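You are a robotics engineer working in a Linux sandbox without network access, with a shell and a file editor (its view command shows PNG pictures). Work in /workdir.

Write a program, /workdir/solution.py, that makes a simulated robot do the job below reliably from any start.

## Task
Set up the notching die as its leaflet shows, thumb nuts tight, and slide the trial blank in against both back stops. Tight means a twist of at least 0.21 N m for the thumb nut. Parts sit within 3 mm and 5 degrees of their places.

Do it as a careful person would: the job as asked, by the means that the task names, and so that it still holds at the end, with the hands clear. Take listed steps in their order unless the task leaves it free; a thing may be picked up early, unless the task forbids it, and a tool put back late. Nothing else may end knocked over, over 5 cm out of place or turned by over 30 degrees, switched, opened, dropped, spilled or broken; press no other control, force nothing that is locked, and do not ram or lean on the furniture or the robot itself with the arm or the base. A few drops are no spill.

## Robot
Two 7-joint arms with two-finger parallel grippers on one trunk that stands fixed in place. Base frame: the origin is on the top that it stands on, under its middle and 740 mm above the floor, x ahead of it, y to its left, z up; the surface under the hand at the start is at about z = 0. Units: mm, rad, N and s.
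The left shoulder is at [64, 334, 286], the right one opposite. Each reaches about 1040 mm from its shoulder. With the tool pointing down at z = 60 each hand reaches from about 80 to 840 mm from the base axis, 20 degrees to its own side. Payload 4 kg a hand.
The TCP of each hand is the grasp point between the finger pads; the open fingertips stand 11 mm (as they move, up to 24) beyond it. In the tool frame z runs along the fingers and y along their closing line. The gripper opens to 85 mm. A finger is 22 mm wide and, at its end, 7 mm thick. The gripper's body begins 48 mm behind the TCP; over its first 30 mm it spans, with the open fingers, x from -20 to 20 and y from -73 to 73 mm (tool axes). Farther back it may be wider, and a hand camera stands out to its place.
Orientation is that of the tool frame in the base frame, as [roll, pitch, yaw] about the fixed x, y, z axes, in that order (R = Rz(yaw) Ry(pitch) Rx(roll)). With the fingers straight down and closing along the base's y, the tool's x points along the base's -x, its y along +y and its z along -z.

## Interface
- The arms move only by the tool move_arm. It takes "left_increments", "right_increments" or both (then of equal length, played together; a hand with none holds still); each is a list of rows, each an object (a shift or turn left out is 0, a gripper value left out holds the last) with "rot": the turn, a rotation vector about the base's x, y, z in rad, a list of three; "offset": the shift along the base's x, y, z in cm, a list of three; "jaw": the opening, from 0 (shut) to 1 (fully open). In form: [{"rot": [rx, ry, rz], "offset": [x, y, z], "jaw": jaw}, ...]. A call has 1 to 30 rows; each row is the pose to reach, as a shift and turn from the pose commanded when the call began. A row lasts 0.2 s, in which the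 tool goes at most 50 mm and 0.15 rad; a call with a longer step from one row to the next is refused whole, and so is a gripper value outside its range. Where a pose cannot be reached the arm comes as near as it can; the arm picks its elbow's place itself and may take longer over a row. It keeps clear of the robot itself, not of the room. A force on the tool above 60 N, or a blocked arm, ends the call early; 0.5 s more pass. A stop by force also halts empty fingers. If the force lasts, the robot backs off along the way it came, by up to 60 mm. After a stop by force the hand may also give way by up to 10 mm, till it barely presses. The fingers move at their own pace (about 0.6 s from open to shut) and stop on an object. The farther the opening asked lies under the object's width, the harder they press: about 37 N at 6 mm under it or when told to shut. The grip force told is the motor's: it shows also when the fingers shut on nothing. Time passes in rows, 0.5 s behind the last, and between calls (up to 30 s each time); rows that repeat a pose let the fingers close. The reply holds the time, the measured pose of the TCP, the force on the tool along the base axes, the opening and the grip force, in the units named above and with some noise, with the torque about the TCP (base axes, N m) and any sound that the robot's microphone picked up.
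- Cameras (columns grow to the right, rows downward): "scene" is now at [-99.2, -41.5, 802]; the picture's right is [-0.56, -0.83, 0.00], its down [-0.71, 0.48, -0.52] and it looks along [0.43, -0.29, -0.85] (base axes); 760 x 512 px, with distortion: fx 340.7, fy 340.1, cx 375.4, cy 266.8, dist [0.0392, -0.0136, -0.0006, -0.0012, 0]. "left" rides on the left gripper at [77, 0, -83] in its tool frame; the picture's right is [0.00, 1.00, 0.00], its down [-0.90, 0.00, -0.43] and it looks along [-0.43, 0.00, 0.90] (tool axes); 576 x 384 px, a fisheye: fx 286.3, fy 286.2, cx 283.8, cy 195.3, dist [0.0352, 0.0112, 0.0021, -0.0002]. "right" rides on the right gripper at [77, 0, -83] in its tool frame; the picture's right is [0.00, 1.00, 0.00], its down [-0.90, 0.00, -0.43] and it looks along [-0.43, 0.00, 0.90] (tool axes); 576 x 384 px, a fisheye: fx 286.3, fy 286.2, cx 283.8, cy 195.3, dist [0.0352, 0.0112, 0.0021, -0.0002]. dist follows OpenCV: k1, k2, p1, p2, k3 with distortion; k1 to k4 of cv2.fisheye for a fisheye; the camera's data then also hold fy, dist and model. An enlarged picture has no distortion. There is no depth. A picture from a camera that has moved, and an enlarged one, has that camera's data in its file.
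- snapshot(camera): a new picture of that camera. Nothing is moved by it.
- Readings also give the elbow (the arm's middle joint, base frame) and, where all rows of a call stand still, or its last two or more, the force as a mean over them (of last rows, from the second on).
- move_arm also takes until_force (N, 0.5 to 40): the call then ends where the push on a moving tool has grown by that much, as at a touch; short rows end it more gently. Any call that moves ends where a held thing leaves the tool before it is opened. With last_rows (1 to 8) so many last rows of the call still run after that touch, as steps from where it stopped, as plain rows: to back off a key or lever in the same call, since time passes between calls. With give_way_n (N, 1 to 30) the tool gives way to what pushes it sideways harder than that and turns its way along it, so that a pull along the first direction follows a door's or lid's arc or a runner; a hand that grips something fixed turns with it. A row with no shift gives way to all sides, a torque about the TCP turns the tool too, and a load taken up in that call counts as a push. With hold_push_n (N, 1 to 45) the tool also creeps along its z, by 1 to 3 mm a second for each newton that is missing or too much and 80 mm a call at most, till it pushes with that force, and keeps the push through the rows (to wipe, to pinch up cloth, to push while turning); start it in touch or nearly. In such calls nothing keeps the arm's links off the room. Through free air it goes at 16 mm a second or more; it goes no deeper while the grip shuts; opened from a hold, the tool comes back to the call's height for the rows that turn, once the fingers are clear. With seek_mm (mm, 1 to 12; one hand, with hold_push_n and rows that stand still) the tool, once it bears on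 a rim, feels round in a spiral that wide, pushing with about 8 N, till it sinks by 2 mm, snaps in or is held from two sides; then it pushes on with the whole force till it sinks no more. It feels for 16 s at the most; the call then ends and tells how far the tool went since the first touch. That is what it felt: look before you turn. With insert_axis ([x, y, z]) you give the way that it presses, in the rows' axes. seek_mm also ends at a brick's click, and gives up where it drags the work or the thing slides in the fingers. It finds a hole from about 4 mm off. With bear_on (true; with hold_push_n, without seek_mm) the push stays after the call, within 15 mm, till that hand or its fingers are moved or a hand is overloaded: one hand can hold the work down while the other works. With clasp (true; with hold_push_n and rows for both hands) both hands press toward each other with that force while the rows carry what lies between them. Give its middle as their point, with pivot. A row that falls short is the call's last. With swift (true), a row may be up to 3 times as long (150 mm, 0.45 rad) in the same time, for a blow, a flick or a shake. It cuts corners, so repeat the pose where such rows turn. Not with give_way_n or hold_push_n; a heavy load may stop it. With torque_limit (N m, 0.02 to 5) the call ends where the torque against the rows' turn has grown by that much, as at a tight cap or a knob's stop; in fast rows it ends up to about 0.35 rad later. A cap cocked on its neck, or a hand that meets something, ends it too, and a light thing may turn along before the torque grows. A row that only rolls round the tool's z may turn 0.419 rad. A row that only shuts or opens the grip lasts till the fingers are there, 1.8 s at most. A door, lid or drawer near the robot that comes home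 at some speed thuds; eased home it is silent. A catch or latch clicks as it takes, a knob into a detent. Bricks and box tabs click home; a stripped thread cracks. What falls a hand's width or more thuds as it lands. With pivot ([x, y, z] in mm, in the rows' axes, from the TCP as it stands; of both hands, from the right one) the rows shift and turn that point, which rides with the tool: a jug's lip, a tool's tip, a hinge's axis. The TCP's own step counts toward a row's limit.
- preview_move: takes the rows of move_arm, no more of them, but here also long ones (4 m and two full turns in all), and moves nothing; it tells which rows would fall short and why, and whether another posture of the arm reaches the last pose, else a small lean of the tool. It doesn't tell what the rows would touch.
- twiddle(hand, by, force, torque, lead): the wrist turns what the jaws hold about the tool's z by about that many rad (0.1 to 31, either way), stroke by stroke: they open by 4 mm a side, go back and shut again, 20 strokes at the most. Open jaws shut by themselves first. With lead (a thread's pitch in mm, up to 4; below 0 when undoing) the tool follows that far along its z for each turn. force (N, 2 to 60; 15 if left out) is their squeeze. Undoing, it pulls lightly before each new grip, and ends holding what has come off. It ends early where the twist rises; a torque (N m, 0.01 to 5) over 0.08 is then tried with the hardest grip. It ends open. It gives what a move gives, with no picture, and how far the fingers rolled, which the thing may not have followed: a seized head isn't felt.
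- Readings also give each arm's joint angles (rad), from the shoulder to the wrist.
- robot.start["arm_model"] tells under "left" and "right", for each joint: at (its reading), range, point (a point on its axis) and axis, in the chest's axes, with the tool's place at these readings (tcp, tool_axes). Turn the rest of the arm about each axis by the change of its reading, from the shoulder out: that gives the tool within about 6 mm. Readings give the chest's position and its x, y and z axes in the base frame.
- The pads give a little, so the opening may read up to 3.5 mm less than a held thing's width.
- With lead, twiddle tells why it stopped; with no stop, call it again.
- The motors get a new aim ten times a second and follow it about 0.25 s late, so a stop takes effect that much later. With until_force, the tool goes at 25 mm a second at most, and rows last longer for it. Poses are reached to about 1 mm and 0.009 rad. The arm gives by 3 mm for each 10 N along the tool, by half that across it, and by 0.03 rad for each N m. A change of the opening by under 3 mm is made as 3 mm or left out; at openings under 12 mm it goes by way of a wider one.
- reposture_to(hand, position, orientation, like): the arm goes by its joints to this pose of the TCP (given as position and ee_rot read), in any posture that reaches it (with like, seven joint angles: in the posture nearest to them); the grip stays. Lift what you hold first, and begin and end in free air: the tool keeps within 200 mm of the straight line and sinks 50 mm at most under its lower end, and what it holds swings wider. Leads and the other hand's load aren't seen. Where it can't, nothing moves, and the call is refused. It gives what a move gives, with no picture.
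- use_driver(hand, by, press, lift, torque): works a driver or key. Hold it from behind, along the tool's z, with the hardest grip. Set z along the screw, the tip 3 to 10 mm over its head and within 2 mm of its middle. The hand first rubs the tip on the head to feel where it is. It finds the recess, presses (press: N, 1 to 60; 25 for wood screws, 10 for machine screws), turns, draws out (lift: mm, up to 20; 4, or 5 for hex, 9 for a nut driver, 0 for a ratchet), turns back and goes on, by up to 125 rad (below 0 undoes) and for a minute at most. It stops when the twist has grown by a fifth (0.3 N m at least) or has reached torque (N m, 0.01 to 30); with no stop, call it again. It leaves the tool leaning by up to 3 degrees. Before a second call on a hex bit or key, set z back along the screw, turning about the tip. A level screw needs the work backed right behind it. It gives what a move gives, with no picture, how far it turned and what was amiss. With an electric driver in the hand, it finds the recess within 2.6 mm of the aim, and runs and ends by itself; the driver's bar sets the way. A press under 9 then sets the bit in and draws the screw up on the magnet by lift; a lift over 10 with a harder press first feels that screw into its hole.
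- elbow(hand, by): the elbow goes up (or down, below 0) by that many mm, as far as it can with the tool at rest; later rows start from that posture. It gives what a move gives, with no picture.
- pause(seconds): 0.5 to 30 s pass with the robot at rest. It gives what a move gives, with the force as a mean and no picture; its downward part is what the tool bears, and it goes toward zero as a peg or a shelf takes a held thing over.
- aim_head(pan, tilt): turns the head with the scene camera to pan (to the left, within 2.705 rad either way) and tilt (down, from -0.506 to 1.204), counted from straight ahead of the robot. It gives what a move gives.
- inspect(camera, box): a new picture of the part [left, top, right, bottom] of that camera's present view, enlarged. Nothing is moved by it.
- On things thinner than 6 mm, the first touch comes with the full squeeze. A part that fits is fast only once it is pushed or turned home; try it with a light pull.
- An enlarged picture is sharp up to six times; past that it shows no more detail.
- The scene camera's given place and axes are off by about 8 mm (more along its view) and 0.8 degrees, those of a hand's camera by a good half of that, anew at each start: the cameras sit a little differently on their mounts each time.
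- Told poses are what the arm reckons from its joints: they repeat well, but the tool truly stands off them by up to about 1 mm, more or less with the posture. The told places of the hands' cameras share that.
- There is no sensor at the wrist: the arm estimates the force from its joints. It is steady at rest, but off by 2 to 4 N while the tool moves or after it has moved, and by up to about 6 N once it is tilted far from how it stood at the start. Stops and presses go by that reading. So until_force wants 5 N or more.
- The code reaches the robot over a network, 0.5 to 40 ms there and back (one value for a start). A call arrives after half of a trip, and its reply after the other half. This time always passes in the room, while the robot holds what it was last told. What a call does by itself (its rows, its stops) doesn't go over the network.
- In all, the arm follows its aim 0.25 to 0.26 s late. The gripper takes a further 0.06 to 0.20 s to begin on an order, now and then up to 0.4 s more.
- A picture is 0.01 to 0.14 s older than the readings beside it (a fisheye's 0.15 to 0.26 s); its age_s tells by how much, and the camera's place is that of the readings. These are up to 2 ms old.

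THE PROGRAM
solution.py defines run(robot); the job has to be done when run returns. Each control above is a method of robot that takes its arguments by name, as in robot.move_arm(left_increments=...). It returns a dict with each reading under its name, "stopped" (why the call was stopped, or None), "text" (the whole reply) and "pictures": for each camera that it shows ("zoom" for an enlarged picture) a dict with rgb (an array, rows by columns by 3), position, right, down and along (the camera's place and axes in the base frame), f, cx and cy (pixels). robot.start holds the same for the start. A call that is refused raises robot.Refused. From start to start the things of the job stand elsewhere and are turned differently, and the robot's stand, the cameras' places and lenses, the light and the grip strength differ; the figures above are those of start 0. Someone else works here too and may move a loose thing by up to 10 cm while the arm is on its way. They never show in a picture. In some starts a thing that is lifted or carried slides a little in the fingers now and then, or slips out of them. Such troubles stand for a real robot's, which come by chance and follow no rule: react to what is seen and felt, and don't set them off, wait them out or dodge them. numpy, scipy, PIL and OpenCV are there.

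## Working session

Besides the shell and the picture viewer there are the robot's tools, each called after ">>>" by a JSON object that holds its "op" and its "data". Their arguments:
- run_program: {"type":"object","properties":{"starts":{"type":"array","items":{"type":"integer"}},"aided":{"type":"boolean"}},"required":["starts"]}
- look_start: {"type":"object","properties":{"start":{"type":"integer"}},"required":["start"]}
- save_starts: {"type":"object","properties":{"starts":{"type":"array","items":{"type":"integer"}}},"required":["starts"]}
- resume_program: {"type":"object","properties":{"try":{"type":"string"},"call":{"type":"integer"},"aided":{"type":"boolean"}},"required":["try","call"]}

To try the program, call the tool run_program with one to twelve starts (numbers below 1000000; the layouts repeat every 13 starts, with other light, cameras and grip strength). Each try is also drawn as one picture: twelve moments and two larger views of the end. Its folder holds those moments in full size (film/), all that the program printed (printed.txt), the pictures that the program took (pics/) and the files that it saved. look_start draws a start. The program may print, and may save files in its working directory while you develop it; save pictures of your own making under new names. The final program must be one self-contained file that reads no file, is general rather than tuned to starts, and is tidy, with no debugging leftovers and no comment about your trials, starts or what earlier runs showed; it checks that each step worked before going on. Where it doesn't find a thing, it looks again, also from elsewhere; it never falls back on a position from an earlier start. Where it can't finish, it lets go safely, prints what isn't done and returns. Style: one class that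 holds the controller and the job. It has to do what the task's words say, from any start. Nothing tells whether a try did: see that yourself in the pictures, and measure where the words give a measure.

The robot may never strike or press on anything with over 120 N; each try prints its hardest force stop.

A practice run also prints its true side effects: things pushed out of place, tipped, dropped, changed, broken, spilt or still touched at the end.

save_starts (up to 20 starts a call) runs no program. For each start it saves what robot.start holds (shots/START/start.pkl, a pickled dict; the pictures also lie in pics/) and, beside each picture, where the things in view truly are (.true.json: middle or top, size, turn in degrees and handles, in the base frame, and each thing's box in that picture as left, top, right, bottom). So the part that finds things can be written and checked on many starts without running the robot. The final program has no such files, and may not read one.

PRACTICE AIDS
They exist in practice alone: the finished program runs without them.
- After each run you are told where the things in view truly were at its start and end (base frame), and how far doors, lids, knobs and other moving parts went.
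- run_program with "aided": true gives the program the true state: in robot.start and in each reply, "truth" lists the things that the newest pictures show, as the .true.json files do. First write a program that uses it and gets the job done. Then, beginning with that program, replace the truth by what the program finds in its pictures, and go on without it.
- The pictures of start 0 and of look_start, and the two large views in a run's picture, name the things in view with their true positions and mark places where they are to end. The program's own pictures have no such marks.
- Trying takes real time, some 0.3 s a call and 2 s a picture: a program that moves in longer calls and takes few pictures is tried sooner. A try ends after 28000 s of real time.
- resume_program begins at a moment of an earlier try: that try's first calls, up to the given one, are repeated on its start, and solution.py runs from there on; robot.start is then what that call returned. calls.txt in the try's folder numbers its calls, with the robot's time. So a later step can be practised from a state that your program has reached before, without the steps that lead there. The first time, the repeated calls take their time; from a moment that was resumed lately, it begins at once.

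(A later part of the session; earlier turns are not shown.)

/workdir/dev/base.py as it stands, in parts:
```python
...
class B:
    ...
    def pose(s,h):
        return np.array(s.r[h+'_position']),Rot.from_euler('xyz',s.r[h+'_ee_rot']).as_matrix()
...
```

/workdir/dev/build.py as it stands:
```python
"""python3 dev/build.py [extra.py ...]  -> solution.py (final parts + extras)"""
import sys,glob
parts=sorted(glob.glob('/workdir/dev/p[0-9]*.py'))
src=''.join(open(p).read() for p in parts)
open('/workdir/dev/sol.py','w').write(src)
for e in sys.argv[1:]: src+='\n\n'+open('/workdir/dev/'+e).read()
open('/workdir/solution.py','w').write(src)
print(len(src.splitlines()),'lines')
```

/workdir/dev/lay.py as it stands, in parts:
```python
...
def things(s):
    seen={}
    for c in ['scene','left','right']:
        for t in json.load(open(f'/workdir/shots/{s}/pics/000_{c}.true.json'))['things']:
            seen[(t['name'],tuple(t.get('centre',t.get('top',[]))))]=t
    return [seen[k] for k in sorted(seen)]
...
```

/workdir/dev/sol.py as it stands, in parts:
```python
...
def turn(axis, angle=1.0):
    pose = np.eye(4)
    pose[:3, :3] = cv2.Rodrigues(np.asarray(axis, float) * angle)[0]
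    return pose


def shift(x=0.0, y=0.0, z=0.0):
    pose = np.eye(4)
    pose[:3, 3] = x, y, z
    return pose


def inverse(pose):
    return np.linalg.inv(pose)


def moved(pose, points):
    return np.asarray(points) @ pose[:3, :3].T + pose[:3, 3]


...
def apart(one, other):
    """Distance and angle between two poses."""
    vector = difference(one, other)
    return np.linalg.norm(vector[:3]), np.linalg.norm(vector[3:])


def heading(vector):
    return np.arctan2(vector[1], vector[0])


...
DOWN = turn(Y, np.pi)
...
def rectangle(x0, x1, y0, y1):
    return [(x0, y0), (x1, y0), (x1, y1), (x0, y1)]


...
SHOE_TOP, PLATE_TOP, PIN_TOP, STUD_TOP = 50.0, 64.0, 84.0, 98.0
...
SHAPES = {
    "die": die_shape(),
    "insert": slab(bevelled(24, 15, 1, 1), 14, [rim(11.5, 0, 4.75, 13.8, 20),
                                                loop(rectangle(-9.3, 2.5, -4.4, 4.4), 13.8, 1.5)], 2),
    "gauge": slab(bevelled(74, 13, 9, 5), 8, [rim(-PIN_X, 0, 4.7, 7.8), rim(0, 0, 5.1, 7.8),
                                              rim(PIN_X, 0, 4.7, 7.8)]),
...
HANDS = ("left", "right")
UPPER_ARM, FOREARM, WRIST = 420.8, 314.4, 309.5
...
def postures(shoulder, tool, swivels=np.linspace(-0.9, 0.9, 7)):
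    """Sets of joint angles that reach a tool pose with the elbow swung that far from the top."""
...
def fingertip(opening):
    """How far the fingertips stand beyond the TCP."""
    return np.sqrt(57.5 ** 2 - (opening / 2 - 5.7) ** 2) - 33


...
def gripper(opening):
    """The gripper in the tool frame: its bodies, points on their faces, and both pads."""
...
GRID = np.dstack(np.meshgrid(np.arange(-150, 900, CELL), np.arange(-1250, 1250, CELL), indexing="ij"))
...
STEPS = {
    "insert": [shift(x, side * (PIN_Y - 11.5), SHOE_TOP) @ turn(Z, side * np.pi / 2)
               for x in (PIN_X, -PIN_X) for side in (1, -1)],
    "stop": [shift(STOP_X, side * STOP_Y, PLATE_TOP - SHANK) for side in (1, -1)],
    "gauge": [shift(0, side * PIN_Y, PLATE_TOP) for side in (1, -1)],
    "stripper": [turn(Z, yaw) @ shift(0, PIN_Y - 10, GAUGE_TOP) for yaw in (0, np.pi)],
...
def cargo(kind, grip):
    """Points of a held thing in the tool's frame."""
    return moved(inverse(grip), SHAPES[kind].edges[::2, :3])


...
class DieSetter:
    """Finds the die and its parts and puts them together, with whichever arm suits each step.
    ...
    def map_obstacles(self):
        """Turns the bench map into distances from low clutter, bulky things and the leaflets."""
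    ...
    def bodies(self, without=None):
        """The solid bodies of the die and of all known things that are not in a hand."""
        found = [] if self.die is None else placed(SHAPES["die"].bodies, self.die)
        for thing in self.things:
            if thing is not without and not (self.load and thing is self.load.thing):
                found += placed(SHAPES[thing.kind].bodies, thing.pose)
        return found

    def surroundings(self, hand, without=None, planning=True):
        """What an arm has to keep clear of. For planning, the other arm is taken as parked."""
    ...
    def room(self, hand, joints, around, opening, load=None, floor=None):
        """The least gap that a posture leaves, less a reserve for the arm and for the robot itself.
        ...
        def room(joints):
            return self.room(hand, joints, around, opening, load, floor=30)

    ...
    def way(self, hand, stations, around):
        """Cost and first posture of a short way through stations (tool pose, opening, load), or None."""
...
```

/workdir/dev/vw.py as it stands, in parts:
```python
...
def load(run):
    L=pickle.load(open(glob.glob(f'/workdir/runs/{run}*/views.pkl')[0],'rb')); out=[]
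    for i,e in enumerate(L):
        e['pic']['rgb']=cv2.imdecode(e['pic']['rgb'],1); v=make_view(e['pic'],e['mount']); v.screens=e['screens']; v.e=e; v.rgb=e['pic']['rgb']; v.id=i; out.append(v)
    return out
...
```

>>> {"op": "resume_program", "data": {"try": "011_start8", "call": 30, "aided": true}}

```text
start 8: the program ran to its end; ended at 139 s after 36 calls; force stops 0; side effects: none; picture: runs/013_start8/film.png
truly, at the start (base frame, mm): die insert middle [171.0, 232.0, 7.0], turned 2.0 degrees; die insert middle [300.0, 370.0, 7.0], turned 166.0 degrees; die insert middle [108.0, -3.0, 7.0], turned 158.0 degrees; die insert middle [378.0, -282.0, 7.0], turned 57.0 degrees; back stop middle [278.0, -54.0, 7.0], turned -64.0 degrees; side gauge middle [441.0, 175.0, 4.0], turned -16.0 degrees; stripper bar middle [181.0, 457.0, 5.0], turned -148.0 degrees; back stop middle [330.0, -147.0, 15.0], turned 53.0 degrees; side gauge middle [105.0, -176.0, 4.0], turned 108.0 degrees; stripper bar middle [426.0, -149.0, 5.0], turned 58.0 degrees; trial blank middle [394.0, 456.0, 40.0], turned -73.0 degrees; thumb nut middle [203.0, 165.0, 8.0], turned 77.0 degrees; thumb nut middle [199.0, 80.0, 8.0], turned 30.0 degrees; stop holder middle [250.0, -104.0, 9.0], turned -63.0 degrees; die leaflet middle [630.0, 170.0, 133.0], turned -90.0 degrees; blank stand middle [408.0, 460.0, 20.0], turned -73.0 degrees
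truly, at the end (base frame, mm): die insert middle [171.0, 232.0, 7.0], turned 2.0 degrees; die insert middle [300.0, 370.0, 7.0], turned 166.0 degrees; die insert middle [108.0, -3.0, 7.0], turned 158.0 degrees; die insert middle [378.0, -282.0, 7.0], turned 57.0 degrees; back stop middle [278.0, -54.0, 7.0], turned -64.0 degrees; side gauge middle [454.0, 160.0, 4.0], turned -10.0 degrees; stripper bar middle [181.0, 457.0, 5.0], turned -148.0 degrees; back stop middle [330.0, -147.0, 15.0], turned 53.0 degrees; side gauge middle [105.0, -176.0, 4.0], turned 108.0 degrees; stripper bar middle [426.0, -149.0, 5.0], turned 58.0 degrees; trial blank middle [394.0, 456.0, 40.0], turned -73.0 degrees; thumb nut middle [203.0, 165.0, 8.0], turned 77.0 degrees; thumb nut middle [199.0, 80.0, 8.0], turned 30.0 degrees; die leaflet middle [630.0, 170.0, 133.0], turned -90.0 degrees; blank stand middle [408.0, 460.0, 20.0], turned -73.0 degrees; stop holder middle [250.0, -104.0, 9.0], turned -63.0 degrees
25 30 [3.1, 2.1, 26.1] [458.0, 173.0, 0.0] yaw 79.0 tilt 0.0 expect [445.5, 171.8, 0.2] yaw 78.9 tilt 1.0 got [438.0, 173.0, 0.0] yaw 79.0 tilt 0.0
25 0 [-10.0, 1.0, 24.4] [438.0, 173.0, 0.0] yaw 79.0 tilt 0.0 expect [456.2, 170.8, -0.1] yaw 78.9 tilt 0.2 got [457.0, 174.0, 0.0] yaw 79.0 tilt 0.0
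25 50 [-1.1, 3.8, 23.6] [457.0, 174.0, 0.0] yaw 79.0 tilt 0.0 expect [462.1, 175.0, -0.8] yaw 95.4 tilt 0.6 got [454.0, 171.0, 0.0] yaw 80.0 tilt 0.0
40 30 [-1.1, 10.7, 40.0] [454.0, 171.0, 0.0] yaw 80.0 tilt 0.0 expect [460.0, 145.6, -0.4] yaw 80.0 tilt 1.5 got [456.0, 145.0, 0.0] yaw 79.0 tilt 0.0
15 30 [-1.4, -0.2, 13.7] [456.0, 145.0, 0.0] yaw 79.0 tilt 0.0 expect [459.7, 172.1, 0.2] yaw 79.1 tilt 0.6 got [454.0, 160.0, 0.0] yaw 80.0 tilt 0.0
```

```bash
cd /workdir/dev; cat > t11.py <<'E'
import sys,pickle,time; sys.path.insert(0,'/workdir/dev')
from sol import *
BL={0:(322,-246,-115),1:(253,426,-98),2:(284,467,-60),3:(275,-300,-75),4:(289,446,-101),5:(341,-251,-95),7:(250,-241,-64),8:(394,456,-73),9:(327,454,-100),11:(223,-192,-126),12:(202,452,-77)}
DIE={n:(331,170) for n in (1,2,4,6,8,9,10,12)}; DIE.update({0:(331,-529),5:(331,-529),7:(331,-529),3:(281,-580),11:(331,-429)})
class R: pass
def setup(n):
    r=R(); r.start=pickle.load(open(f'/workdir/shots/{n}/start.pkl','rb')); d=DieSetter(r)
    d.die=shift(*DIE[n]); x,y,a=BL[n]; B=shift(x,y,40)@turn(Z,np.radians(a+90))
    d.mat[:]=(GRID[...,0]>-90)&(GRID[...,0]<d.die[0,3]+410)&~((GRID[...,0]>d.die[0,3]+200)&(abs(GRID[...,1]-d.die[1,3])<210))
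    T=lambda k,p,l: SimpleNamespace(kind=k,pose=p,loose=l,doubt=1,match=1,failed=[])
    d.things=[T('blank',B,True),T('stand',B@shift(15,0,-40),False)]+[T(k,d.die@s,False) for k in STEPS for s in STEPS[k]]
    d.map_obstacles(); return d
def pinches():
    out=[]
    pad=np.array(list(product((-10,0,10),[0],fingertip(1)-np.arange(1,38,3))))
    for deg,y,roll in product(range(-120,121,15),range(-70,71,20),(1,-1)):
        a=np.radians(deg)
        g=shift(-31-11*abs(np.sin(a)),y,0.5)@turn(Z,a)@turn(Y,np.pi/2)@turn(Z,roll*np.pi/2)@shift(z=-fingertip(1))
        share=(abs(moved(g,pad)[:,:2])<(60,92.5)).all(1).mean()
        pts=cargo('blank',g)
        gap=min((pts@b.planes[:,:3].T+b.planes[:,3]).max(1).min() for b in gripper(44).bodies)
        if share>0.55 and gap>6: out.append((deg,y,roll,g))
    return out
def raised(B,stand,g,pitch):
    d=(B@g)[:3,2]; top=moved(stand,[(x,y,40) for x,y in rectangle(-40,40,-70,70)]); c=top[(top@d).argmax()]
    return shift(*c)@turn(np.cross(Z,d),pitch)@shift(*-c)@B
def feed(d,x,z): return d.die@shift(x,0,z)@turn(Y,0.06)@shift(-60)
if __name__=='__main__':
  P=pinches(); print(len(P))
  for n in BL:
    d=setup(n); blank,stand=d.things[:2]; res={}
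    for hand in HANDS:
        ar=d.surroundings(hand,blank); A={};Bd={}
        for deg,y,roll,g in P:
            for pitch in np.radians(np.arange(5,20,1)):
                tool=raised(blank.pose,stand.pose,g,pitch)@g
                if moved(tool,gripper(48).points)[:,2].min()>7: break
            back=shift(*(-45*(blank.pose@g)[:3,2]))@tool
            w=d.way(hand,[(shift(z=70)@back,48,None),(back,48,None),(shift(z=70)@tool,1,cargo('blank',g)),(tool,48,None)],ar)
            if w: A[deg,y,roll]=w.cost
            t=feed(d,3,65)@g
            w=d.way(hand,[(shift(z=70)@feed(d,-100,68)@g,1,cargo('blank',g)),(feed(d,-100,68)@g,1,None),(feed(d,-50,67)@g,1,None),(t@shift(z=-45),14,None),(t,14,None)],ar)
            if w: Bd[deg,y,roll]=w.cost
        both=sorted((round(A[k]+Bd[k],2),k) for k in A if k in Bd)
        print(n,hand,'stand',len(A),sorted({k[0] for k in A}),'die',len(Bd),sorted({k[0] for k in Bd}),'both',len(both),[(float(c),k) for c,k in both[:3]])
E
time python3 t11.py
```

```text
167
0 left stand 38 [-120, -105, -90, -75, -60, -45, 0, 15, 30] die 0 [] both 0 []
0 right stand 33 [-75, -60, -45, -30, 90] die 75 [-15, 0, 15, 30, 45, 60] both 0 []
1 left stand 56 [-90, -75, -60, -45, -30, -15, 0] die 13 [-15, 0, 15] both 0 []
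1 right stand 0 [] die 12 [-30, -15, 0] both 0 []
2 left stand 32 [-120, -105, -90, -75, -60, -45, -30] die 13 [-15, 0, 15] both 0 []
2 right stand 0 [] die 12 [-30, -15, 0] both 0 []
3 left stand 7 [-120, -105, -90, -30] die 0 [] both 0 []
3 right stand 9 [-120, -105, -90] die 86 [-30, -15, 0, 15, 30, 45] both 0 []
4 left stand 61 [-90, -75, -60, -45, -30, -15, 0] die 13 [-15, 0, 15] both 0 []
4 right stand 0 [] die 12 [-30, -15, 0] both 0 []
5 left stand 25 [-120, -105, -90, -75, -30, -15, 0, 15] die 0 [] both 0 []
5 right stand 20 [-90, -75, -60, -45] die 75 [-15, 0, 15, 30, 45, 60] both 0 []
7 left stand 3 [-45, -30] die 0 [] both 0 []
7 right stand 8 [-120, -105, -45, -30, 45] die 75 [-15, 0, 15, 30, 45, 60] both 1 [(2.7, (45, -50, 1))]
8 left stand 32 [-105, -90, -75, -60, -45, -30] die 13 [-15, 0, 15] both 0 []
8 right stand 0 [] die 12 [-30, -15, 0] both 0 []
9 left stand 56 [-75, -60, -45, -30, -15, 0] die 13 [-15, 0, 15] both 0 []
9 right stand 0 [] die 12 [-30, -15, 0] both 0 []
11 left stand 34 [-120, -105, -90, -75, 15, 30, 45] die 0 [] both 0 []
11 right stand 18 [-45, -30, 15, 30] die 0 [] both 0 []
12 left stand 47 [-105, -90, -75, -60, -45, -30, -15] die 13 [-15, 0, 15] both 0 []
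12 right stand 0 [] die 12 [-30, -15, 0] both 0 []
real	1m9.112s
user	1m8.612s
sys	0m0.148s
```

```bash
cd /workdir/dev; cat > t12.py <<'E'
from t11 import *
P=pinches()
for n,hand in ((11,'right'),(1,'left')):
  d=setup(n); blank=d.things[0]; ar=d.surroundings(hand,blank)
  for deg,y,roll,g in P:
    if deg in(0,30,-30) and y in(-70,-10,70):
        out=[]
        for t,o in ((feed(d,-100,68)@g,1),(feed(d,3,65)@g,14)):
            qs=postures(d.shoulder[hand],t)
            out.append((len(qs),[round(float(d.room(hand,q,ar,o)),1) for q in qs[:3]],np.round(qs[0],1).tolist() if qs else ''))
        print(n,deg,y,roll,out)
E
python3 t12.py
```

```text
11 -30 -70 1 [(22, [-48.0, -48.0, -48.0], [2.7, 1.6, 0.4, 2.4, 0.1, 0.7, 1.9]), (0, [], '')]
11 -30 -70 -1 [(22, [-7.7, -7.7, -7.7], [2.7, 1.6, 0.4, 2.4, 0.1, 0.7, -1.3]), (0, [], '')]
11 -30 -10 1 [(22, [-51.9, -51.9, -51.9], [2.7, 1.5, 0.2, 2.4, 0.1, 0.8, 1.7]), (0, [], '')]
11 -30 -10 -1 [(22, [-55.8, -55.8, -55.8], [2.7, 1.5, 0.2, 2.4, 0.1, 0.8, -1.4]), (0, [], '')]
11 -30 70 1 [(21, [-58.4, -58.4, -58.4], [2.6, 1.4, 0.0, 2.3, -0.1, 1.0, 1.6]), (0, [], '')]
11 -30 70 -1 [(21, [-58.4, -58.4, -58.4], [2.6, 1.4, 0.0, 2.3, -0.1, 1.0, -1.6]), (0, [], '')]
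11 0 -70 1 [(23, [12.9, 12.9, 12.9], [-2.6, 1.3, 0.0, 2.2, 0.6, 1.2, 1.4]), (26, [7.9, 7.9, 7.9], [-2.3, 1.4, 0.0, 2.4, 1.0, 1.1, 1.0])]
11 0 -70 -1 [(23, [12.9, 12.9, 12.9], [-2.6, 1.3, 0.0, 2.2, 0.6, 1.2, -1.8]), (26, [7.9, 7.9, 7.9], [-2.3, 1.4, 0.0, 2.4, 1.0, 1.1, -2.1])]
11 0 -10 1 [(23, [-34.8, -34.8, -34.8], [-2.7, 1.4, 0.0, 2.2, 0.5, 1.1, 1.4]), (24, [-31.1, -31.1, -31.1], [-2.7, 1.6, 0.2, 2.4, 0.7, 0.7, 1.3])]
11 0 -10 -1 [(23, [1.2, 1.2, 1.2], [-2.7, 1.4, 0.0, 2.2, 0.5, 1.1, -1.8]), (24, [2.8, 2.8, 2.8], [-2.7, 1.6, 0.2, 2.4, 0.7, 0.7, -1.9])]
11 0 70 1 [(21, [-51.0, -51.0, -51.0], [-2.8, 1.4, -0.2, 2.3, 0.3, 1.1, 1.2]), (0, [], '')]
11 0 70 -1 [(21, [-51.0, -51.0, -51.0], [-2.8, 1.4, -0.2, 2.3, 0.3, 1.1, -2.0]), (0, [], '')]
11 30 -70 1 [(18, [12.1, 12.1, 12.1], [-2.1, 1.3, 0.0, 1.9, 0.5, 1.5, 1.6]), (20, [7.1, 7.1, 7.1], [-1.9, 1.3, 0.0, 2.0, 0.7, 1.4, 1.5])]
11 30 -70 -1 [(18, [12.1, 12.1, 12.1], [-2.1, 1.3, 0.0, 1.9, 0.5, 1.5, -1.5]), (20, [7.1, 7.1, 7.1], [-1.9, 1.3, 0.0, 2.0, 0.7, 1.4, -1.7])]
11 30 -10 1 [(24, [12.1, 12.1, 12.1], [-2.2, 1.3, 0.0, 2.0, 0.4, 1.4, 1.5]), (24, [7.1, 7.1, 7.1], [-2.0, 1.3, 0.0, 2.2, 0.7, 1.2, 1.4])]
11 30 -10 -1 [(24, [12.1, 12.1, 12.1], [-2.2, 1.3, 0.0, 2.0, 0.4, 1.4, -1.6]), (24, [7.1, 7.1, 7.1], [-2.0, 1.3, 0.0, 2.2, 0.7, 1.2, -1.8])]
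11 30 70 1 [(22, [-17.5, -17.5, -17.5], [-2.4, 1.3, 0.0, 2.2, 0.2, 1.1, 1.5]), (24, [-45.1, -45.1, -45.1], [-2.5, 1.5, 0.4, 2.4, 0.1, 0.7, 2.0])]
11 30 70 -1 [(22, [-17.5, -17.5, -17.5], [-2.4, 1.3, 0.0, 2.2, 0.2, 1.1, -1.6]), (24, [-2.6, -2.6, -2.6], [-2.5, 1.5, 0.4, 2.4, 0.1, 0.7, -1.2])]
1 -30 -70 1 [(20, [12.1, 12.1, 12.1], [2.8, 1.7, 0.6, 2.4, 0.1, 0.6, 2.1]), (0, [], '')]
1 -30 -70 -1 [(20, [12.1, 12.1, 12.1], [2.8, 1.7, 0.6, 2.4, 0.1, 0.6, -1.1]), (0, [], '')]
1 -30 -10 1 [(22, [-46.8, -46.8, -46.8], [2.7, 1.6, 0.4, 2.4, 0.1, 0.7, 1.9]), (0, [], '')]
1 -30 -10 -1 [(22, [-6.6, -6.6, -6.6], [2.7, 1.6, 0.4, 2.4, 0.1, 0.7, -1.3]), (0, [], '')]
1 -30 70 1 [(20, [-42.7, -42.7, -42.7], [2.6, 1.5, 0.2, 2.4, -0.0, 0.9, 1.8]), (0, [], '')]
1 -30 70 -1 [(20, [-56.7, -56.7, -56.7], [2.6, 1.5, 0.2, 2.4, -0.0, 0.9, -1.3]), (0, [], '')]
1 0 -70 1 [(19, [-8.3, -8.3, -8.3], [-2.4, 1.3, 0.0, 2.1, 0.8, 1.4, 1.4]), (22, [-0.6, 5.5, 5.5], [-2.1, 1.4, 0.0, 2.2, 1.1, 1.3, 1.2])]
1 0 -70 -1 [(19, [-40.5, -40.5, -40.5], [-2.4, 1.3, 0.0, 2.1, 0.8, 1.4, -1.7]), (22, [-30.9, -30.9, -30.9], [-2.1, 1.4, 0.0, 2.2, 1.1, 1.3, -2.0])]
1 0 -10 1 [(23, [12.9, 12.9, 12.9], [-2.5, 1.3, 0.0, 2.2, 0.6, 1.2, 1.4]), (26, [7.9, 7.9, 7.9], [-2.3, 1.4, 0.0, 2.4, 1.0, 1.1, 1.0])]
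1 0 -10 -1 [(23, [7.9, 7.9, 7.9], [-2.5, 1.3, 0.0, 2.2, 0.6, 1.2, -1.8]), (26, [7.9, 7.9, 7.9], [-2.3, 1.4, 0.0, 2.4, 1.0, 1.1, -2.1])]
1 0 70 1 [(21, [-36.8, -36.8, -36.8], [-2.8, 1.4, 0.0, 2.3, 0.4, 1.1, 1.4]), (0, [], '')]
1 0 70 -1 [(21, [-14.1, -14.1, -14.1], [-2.8, 1.4, 0.0, 2.3, 0.4, 1.1, -1.7]), (0, [], '')]
1 30 -70 1 [(20, [-69.2, -69.2, -69.2], [-2.1, 1.3, 0.0, 1.7, 0.6, 1.6, 1.7]), (22, [-51.4, -51.4, -51.4], [-1.8, 1.3, 0.0, 1.8, 0.8, 1.5, 1.6])]
1 30 -70 -1 [(20, [-69.2, -69.2, -69.2], [-2.1, 1.3, 0.0, 1.7, 0.6, 1.6, -1.5]), (22, [-51.4, -51.4, -51.4], [-1.8, 1.3, 0.0, 1.8, 0.8, 1.5, -1.5])]
1 30 -10 1 [(18, [-47.8, -47.8, -47.8], [-2.1, 1.3, 0.0, 1.9, 0.5, 1.5, 1.6]), (20, [-72.4, -72.4, -72.4], [-1.9, 1.3, 0.0, 2.0, 0.7, 1.4, 1.5])]
1 30 -10 -1 [(18, [-52.3, -52.3, -52.3], [-2.1, 1.3, 0.0, 1.9, 0.5, 1.5, -1.5]), (20, [-72.4, -72.4, -72.4], [-1.9, 1.3, 0.0, 2.0, 0.7, 1.4, -1.6])]
1 30 70 1 [(24, [12.1, 12.1, 12.1], [-2.3, 1.3, 0.0, 2.1, 0.4, 1.3, 1.5]), (24, [-40.2, -19.5, -22.4], [-2.0, 1.4, 0.0, 2.2, 0.7, 1.2, 1.3])]
1 30 70 -1 [(24, [-0.1, -0.1, -0.1], [-2.3, 1.3, 0.0, 2.1, 0.4, 1.3, -1.6]), (24, [-40.2, -19.5, -22.4], [-2.0, 1.4, 0.0, 2.2, 0.7, 1.2, -1.8])]
```

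```bash
cd /workdir/dev; cat >> p2c_job.py <<'E'


def pressing(kind, pose):
    """Ways to set both fingertips on top of a flat thing, as tool poses with their opening."""
    size = SHAPES[kind].size
    opening = 30 * int(size[0] > 60)
    return [(pose @ shift(x * size[0], 0, size[2] + fingertip(opening)) @ turn(Z, side * np.pi / 2) @ DOWN, opening)
            for x in (0, 0.1, -0.1, 0.2, -0.2) for side in (1, -1)]


# ---------------------------------------------------------------------------- the blank

STAND = shift(15, 0, -SHAPES["stand"].size[2])
HOME = shift(z=PLATE_TOP)
PINCH_OPENING = 48
PAD = np.array(list(product((-11, -5, 0, 5, 11), [0], fingertip(1) - np.arange(0, 38, 3))))


def level(x, y, z, yaw, roll):
    """The pose of a level tool that closes upright, with its shut fingertips at a point."""
    return shift(x, y, z + 0.5) @ turn(Z, yaw) @ turn(Y, np.pi / 2) @ turn(Z, roll) @ shift(z=-fingertip(1))


def off_stand(stand, tool):
    """How far a level tool's pads are from the stand's sides."""
    return (abs(moved(inverse(stand) @ tool, PAD)[:, :2]) - SHAPES["stand"].size[:2] / 2).max(1).min()


def ledge_tools(stand):
    """Level tool poses all round the stand, with the lower finger as near to it as is safe."""
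    for yaw, aside, roll in product(np.arange(24) * np.pi / 12, range(-70, 71, 14), (np.pi / 2, -np.pi / 2)):
        tool = stand @ turn(Z, yaw) @ level(-130, aside, SHAPES["stand"].size[2], 0, roll)
        for _ in range(8):
            tool = tool @ shift(z=off_stand(stand, tool) - 6)
        if off_stand(stand, tool) < 7:
            yield tool


def pitched(stand, tool):
    """A level tool pose, tipped about the stand's far corner until the gripper clears the bench."""
    corners = moved(stand, SHAPES["stand"].bodies[0].corners)
    pivot = shift(*corners[(corners @ (tool[:3, 2] + Z)).argmax()])
    for pitch in np.arange(0.08, 0.4, 0.015):
        result = pivot @ turn(np.cross(Z, tool[:3, 2]), pitch) @ inverse(pivot) @ tool
        if moved(result, gripper(PINCH_OPENING).points)[:, 2].min() > 8:
            break
    return result


def pinch_cost(grip):
    """How poor a hold on the blank's faces is: infinite if it is too shallow, or the blank is in the way."""
    share = (abs(moved(grip, PAD)[:, :2]) < SHAPES["blank"].size[:2] / 2).all(1).mean()
    if not 0.38 < share < 0.95:
        return np.inf
    points = cargo("blank", grip)
    gap = min((points @ body.planes[:, :3].T + body.planes[:, 3]).max(1).min() for body in gripper(PINCH_OPENING).bodies)
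    return 2 * max(0, 0.7 - share) + np.linalg.norm(grip[:2, 3]) / 100 if gap > 6 else np.inf


def feeding(x, z):
    """The blank's pose in the die's frame, nose down a little, with its leading edge at x and z."""
    return shift(x, 0, z) @ turn(Y, 0.06) @ shift(-SHAPES["blank"].size[0] / 2)


FEED = [feeding(-95, 67.5), feeding(-55, 67.5), feeding(3, 65)]
E
cat > p4_blank.py <<'E'

    # ------------------------------------------------------------------ the blank

    def aloft(self, hand, tool):
        """A pose above that of a level tool; it lies farther out, as the arm cannot fold any closer."""
        outward = (moved(tool, (0, 0, -WRIST)) - self.shoulder[hand]) * (1, 1, 0)
        return shift(*(60 * Z + 35 * outward / np.linalg.norm(outward))) @ tool

    def plan_ledge(self, hand, stand, flat, around, grip=None):
        """The way of a level tool to the blank's overhang: empty, or with the blank in a given grip."""
        tool = pitched(stand, flat)
        outside = shift(*(-45 * flat[:3, 2])) @ tool
        empty = [(self.aloft(hand, outside), PINCH_OPENING, None), (outside, PINCH_OPENING, None)]
        laden = [(self.aloft(hand, tool), 1, None if grip is None else cargo("blank", grip))]
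        stations = empty + [(tool, PINCH_OPENING, None)] + laden
        way = self.way(hand, stations if grip is None else stations[::-1], around)
        return way and SimpleNamespace(**vars(way), hand=hand, flat=flat, tool=tool, outside=outside)

    def plan_feed(self, hand, grip, around):
        """The way of a hand that leads the blank into the die and draws back, or None."""
        tools = [self.die @ pose @ grip for pose in FEED]
        outside = tools[-1] @ shift(z=-45)
        stations = [(self.aloft(hand, tools[0]), 1, cargo("blank", grip))] + [(tool, 12, None) for tool in tools]
        return self.way(hand, stations + [(outside, 12, None), (self.aloft(hand, outside), 12, None)], around)

    def plan_blank(self, blank, stand):
        """How to pinch the blank, and how to lay it back on its stand if no grip also suits the die."""
        around = {hand: self.surroundings(hand, blank) for hand in HANDS}
        ledges = [self.plan_ledge(hand, stand, flat, around[hand]) for flat in ledge_tools(stand) for hand in HANDS]
        ledges = [ledge for ledge in ledges if ledge]
        for ledge in ledges:
            ledge.grip = inverse(blank.pose) @ ledge.flat
            ledge.cost += (ledge.hand not in self.mount) + 3 * any(
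                apart(ledge.flat, failed)[0] < 8 and apart(ledge.flat, failed)[1] < 0.1 for failed in blank.failed)
        pinches = [(ledge.cost + pinch_cost(ledge.grip), ledge) for ledge in ledges]
        pinches = sorted((pinch for pinch in pinches if pinch[0] < np.inf), key=lambda pinch: pinch[0])
        feeds = [(cost, ledge, self.plan_feed(ledge.hand, ledge.grip, around[ledge.hand])) for cost, ledge in pinches]
        direct = [(cost + feed.cost, ledge) for cost, ledge, feed in feeds if feed]
        if direct:
            return min(direct, key=lambda option: option[0])[1], None
        options = []
        for hand, y, yaw, roll in product(HANDS, range(-70, 71, 14), range(-3, 4), (np.pi / 2, -np.pi / 2)):
            grip = level(-34, y, 0, yaw * np.pi / 12, roll)
            feed = pinch_cost(grip) < np.inf and self.plan_feed(hand, grip, around[hand])
            for ledge in (ledge for ledge in ledges if feed and ledge.hand == hand):
                pose = ledge.flat @ inverse(grip)
                margin = (SHAPES["stand"].size[:2] / 2 - abs((inverse(stand) @ pose)[:2, 3])).min()
                if pose[2, 2] > 0 and margin > 15:
                    options.append((ledge.cost + feed.cost + pinch_cost(grip) + 20 / margin, pose))
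        for _, pose in sorted(options, key=lambda option: option[0]):
            for _, ledge in pinches:
                flat = pose @ ledge.grip
                back = off_stand(stand, flat) > 5 and self.plan_ledge(ledge.hand, stand, flat, around[ledge.hand], ledge.grip)
                if back:
                    return ledge, back
        raise RuntimeError("no hand can pinch the blank so that it goes into the die")
E
python3 build.py; cat > t13.py <<'E'
from t11 import *
def f(p): return f"{np.round(p[:3,3]).tolist()} {np.degrees(heading(p[:3,0])):.0f}"
def g(p): return f"tip {np.round(moved(p,(0,0,24.3))[:2]).tolist()} dir {np.degrees(heading(p[:3,2])):.0f} roll {p[2,1]:.0f}"
for n in (map(int,sys.argv[1:]) if sys.argv[1:] else BL):
    d=setup(n); blank,stand=d.things[:2]; d.mount={'left' if DIE[n][1]>0 else 'right':np.eye(4)}
    for k in range(2):
        t=time.time()
        try: a,b=d.plan_blank(blank,stand.pose)
        except RuntimeError as e: print(n,e); break
        print(n,a.hand,'grip',g(a.grip),'cost',round(a.cost,2),np.round(a.joints,1),'| back',b and (f(inverse(stand.pose)@b.flat@inverse(a.grip)),round(float(b.cost),2)),round(time.time()-t),'s',flush=True)
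        if not b: break
        blank.pose=b.flat@inverse(a.grip)@shift(2,-2)@turn(Z,0.02)
E
(python3 t13.py 0 1 2 3 4 5 > a.txt &  python3 t13.py 7 8 9 11 12 > b.txt; wait); cat a.txt b.txt
```

```text
1434 lines
0 right grip tip [-31.0, -42.0] dir -0 roll 1 cost 1.07 [ 2.7  1.4 -0.9  2.4 -0.   0.8  0.7] | back None 10 s
1 left grip tip [-31.0, 0.0] dir -0 roll 1 cost 1.22 [ 2.5  1.1  0.   2.3 -0.5  1.1  1.7] | back None 10 s
2 left grip tip [7.0, 86.0] dir -30 roll 1 cost 0.88 [ 2.3  1.1  0.   2.2 -0.9  1.3  1.7] | back ('[-10.0, 39.0, 40.0] -75', 0.83) 13 s
2 left grip tip [-35.0, 31.0] dir -1 roll -1 cost 0.39 [ 1.7  1.1  0.   1.5 -0.7  1.8 -1.8] | back None 9 s
3 right grip tip [-31.0, 75.0] dir -30 roll 1 cost 0.69 [ 2.4  1.1  0.   2.3 -0.5  1.2  1.7] | back ('[4.0, 39.0, 40.0] -75', 0.6) 13 s
3 right grip tip [-35.0, 31.0] dir -1 roll -1 cost 0.47 [ 1.5  1.1  0.   1.7 -0.6  1.7 -1.8] | back None 8 s
4 left grip tip [-31.0, 14.0] dir -0 roll -1 cost 0.95 [ 2.2  1.1  0.   2.3 -0.8  1.2 -1.4] | back None 9 s
5 left grip tip [-31.0, 56.0] dir -0 roll 1 cost 1.93 [-2.3  1.4  0.9  1.5  0.6  0.9  2.5] | back ('[-4.0, 33.0, 40.0] -60', 0.73) 12 s
5 right grip tip [-35.0, 45.0] dir 14 roll 1 cost 0.53 [ 1.4  1.1  0.   1.7 -0.9  1.6  1.3] | back None 7 s
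7 right grip tip [-28.0, -84.0] dir 15 roll -1 cost 0.96 [-1.9  1.1  0.   2.3  0.6  1.2 -1.7] | back None 9 s
8 left grip tip [-36.0, 30.0] dir -30 roll -1 cost 0.86 [ 1.9  1.1  0.   2.4 -1.1  1.2 -1.3] | back ('[-6.0, 38.0, 40.0] -60', 0.51) 12 s
8 left grip tip [-35.0, 31.0] dir -1 roll -1 cost 0.5 [ 1.5  1.1  0.   1.6 -0.9  1.7 -1.9] | back None 8 s
9 left grip tip [-31.0, 28.0] dir -0 roll -1 cost 1.05 [ 2.1  1.1  0.   2.3 -0.9  1.2 -1.4] | back None 9 s
11 no hand can pinch the blank so that it goes into the die
12 left grip tip [-36.0, 30.0] dir -30 roll 1 cost 0.29 [ 2.4  1.1  0.   2.  -0.5  1.5  1.5] | back ('[-8.0, 37.0, 40.0] -30', 0.89) 12 s
12 left grip tip [-36.0, -25.0] dir -1 roll 1 cost 0.29 [ 2.4  1.1  0.   2.  -0.5  1.5  1.5] | back None 9 s
```

```bash
cd /workdir/dev; cat > t14.py <<'E'
from t11 import *
def f(p): return f"{np.round(p[:3,3]).tolist()} {np.degrees(heading(p[:3,0])):.0f}"
def g(p): return f"tip {np.round(moved(p,(0,0,24.3))[:2]).tolist()} dir {np.degrees(heading(p[:3,2])):.0f} roll {p[2,1]:.0f}"
d=setup(11); blank,stand=d.things[:2]; stand=stand.pose; hand='right'
ar=d.surroundings(hand,blank)
for yaw in range(-1,5):
  for y in (-70,-28,14):
    grip=level(-34,y,0,yaw*np.pi/12,np.pi/2)
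    tools=[d.die@p@grip for p in FEED]; outside=tools[-1]@shift(z=-45)
    st=[(d.aloft(hand,tools[0]),1,cargo('blank',grip))]+[(t,12,None) for t in tools]+[(outside,12,None),(d.aloft(hand,outside),12,None)]
    print(yaw*15,y,round(pinch_cost(grip),2),[[round(float(d.room(hand,q,ar,o,l)),1) for q in postures(d.shoulder[hand],t)[:1]] for t,o,l in st],bool(d.plan_feed(hand,grip,ar)))
E
python3 t14.py
```

```text
-15 -70 0.86 [[-29.7], [-17.4], [-22.4], [], [-25.4], [-22.2]] False
-15 -28 0.61 [[-34.2], [-57.9], [-51.3], [], [-55.4], []] False
-15 14 0.61 [[-37.4], [-55.9], [-48.2], [], [-66.4], []] False
0 -70 0.93 [[-21.1], [10.9], [9.8], [8.4], [9.8], [32.6]] False
0 -28 0.66 [[-25.3], [-25.0], [-32.2], [-13.5], [-32.1], [-13.3]] False
0 14 0.61 [[-29.8], [-38.7], [-57.5], [], [-56.9], [-59.5]] False
15 -70 0.95 [[-13.3], [10.5], [10.5], [8.0], [10.6], [70.6]] False
15 -28 0.67 [[-16.5], [10.5], [-1.7], [8.0], [10.5], [37.5]] False
15 14 0.58 [[-20.2], [-13.9], [-43.5], [-29.2], [-30.5], [-5.9]] False
30 -70 0.99 [[-6.3], [9.7], [9.7], [7.2], [9.6], [63.7]] False
30 -28 0.68 [[-8.4], [9.7], [9.7], [7.2], [9.6], [65.2]] False
30 14 0.55 [[-11.0], [9.7], [-6.1], [4.2], [9.6], [45.5]] False
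45 -70 1.01 [[-0.0], [8.7], [8.7], [4.7], [8.1], [49.0]] False
45 -28 0.68 [[-1.3], [8.7], [8.7], [6.2], [8.1], [49.0]] False
45 14 0.51 [[-2.8], [8.7], [8.7], [6.2], [8.1], [55.4]] False
60 -70 1.04 [[5.6], [7.5], [7.5], [2.9], [6.3], [46.9]] True
60 -28 inf [[5.1], [7.5], [7.5], [4.7], [6.3], [37.1]] True
60 14 inf [[4.4], [7.5], [7.5], [5.0], [6.3], [37.2]] True
```

```bash
cd /workdir/dev; python3 - <<'E'
s=open('p4_blank.py').read()
old=s[s.index('        """A pose above that of a level tool'):s.index('    def plan_ledge')]
new='''        """A pose above that of a level tool, and farther out where the arm cannot fold that close."""
        reach = moved(tool, (0, 0, -WRIST)) + 60 * Z - self.shoulder[hand]
        stretch = max(0, np.sqrt(max(0, 285 ** 2 - reach[2] ** 2)) / np.hypot(*reach[:2]) - 1)
        return shift(*(stretch * reach[:2]), 60) @ tool

'''
open('p4_blank.py','w').write(s.replace(old,new))
s=open('p2c_job.py').read()
open('p2c_job.py','w').write(s.replace('feeding(-95, 67.5)','feeding(-85, 67.5)'))
E
python3 build.py; (python3 t13.py 0 1 2 3 4 5 > a.txt &  python3 t13.py 7 8 9 11 12 > b.txt; wait); cat a.txt b.txt
```

```text
1435 lines
0 left grip tip [-31.0, -56.0] dir -0 roll 1 cost 1.96 [-1.6  1.1 -0.3  1.7 -1.3 -1.6 -1.2] | back ('[-0.0, 20.0, 40.0] -45', 0.84) 16 s
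0 right grip tip [-37.0, -39.0] dir -1 roll 1 cost 0.44 [ 1.3  1.1  0.   1.7 -0.6  1.7  1.4] | back None 10 s
1 left grip tip [-31.0, 0.0] dir -0 roll 1 cost 1.25 [ 2.5  1.1  0.   2.4 -0.6  1.1  1.8] | back None 13 s
2 left grip tip [-36.0, 30.0] dir -30 roll 1 cost 0.72 [ 2.5  1.1  0.   2.4 -0.7  1.1  1.8] | back ('[3.0, 42.0, 40.0] -75', 1.02) 17 s
2 left grip tip [-36.0, 17.0] dir -1 roll -1 cost 0.36 [ 1.7  1.1  0.   1.7 -0.7  1.7 -1.8] | back None 11 s
3 left grip tip [-36.0, 62.0] dir -30 roll 1 cost 2.61 [-2.4  1.4  0.9  1.5  0.7  0.9  2.4] | back ('[-1.0, 35.0, 40.0] -120', 1.28) 17 s
3 right grip tip [-36.0, -25.0] dir 14 roll 1 cost 0.36 [ 1.2  1.1  0.   1.5 -0.4  1.8  1.4] | back None 11 s
4 left grip tip [-31.0, 14.0] dir -0 roll -1 cost 1.05 [ 2.2  1.1  0.   2.4 -0.8  1.1 -1.3] | back None 11 s
5 left grip tip [-31.0, 42.0] dir -0 roll 1 cost 1.95 [-2.3  1.4  0.9  1.6  0.6  0.8  2.4] | back ('[-4.0, 33.0, 40.0] -60', 0.96) 16 s
5 right grip tip [-35.0, 45.0] dir 14 roll 1 cost 0.53 [ 1.4  1.1  0.   1.8 -0.9  1.6  1.4] | back None 9 s
7 right grip tip [-28.0, -84.0] dir 15 roll -1 cost 1.01 [-1.9  1.1  0.   2.4  0.6  1.1 -1.8] | back None 11 s
8 left grip tip [-36.0, 30.0] dir -30 roll -1 cost 0.86 [ 1.9  1.1  0.   2.4 -1.1  1.2 -1.2] | back ('[-2.0, 32.0, 40.0] -60', 0.61) 15 s
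8 left grip tip [-37.0, 44.0] dir 14 roll -1 cost 0.61 [ 1.5  1.1  0.   2.  -1.1  1.4 -1.6] | back None 9 s
9 left grip tip [-31.0, 14.0] dir -0 roll -1 cost 1.1 [ 2.1  1.1  0.   2.4 -0.9  1.2 -1.3] | back None 11 s
11 right grip tip [-36.0, -30.0] dir 30 roll 1 cost 0.5 [ 2.5  1.1  0.   2.3 -0.5  1.2  1.7] | back None 13 s
12 left grip tip [-36.0, 30.0] dir -30 roll 1 cost 0.3 [ 2.4  1.1  0.   2.1 -0.5  1.4  1.6] | back ('[-8.0, 37.0, 40.0] -30', 0.83) 17 s
12 left grip tip [-36.0, -25.0] dir -1 roll 1 cost 0.3 [ 2.4  1.1  0.   2.1 -0.5  1.4  1.6] | back None 12 s
```

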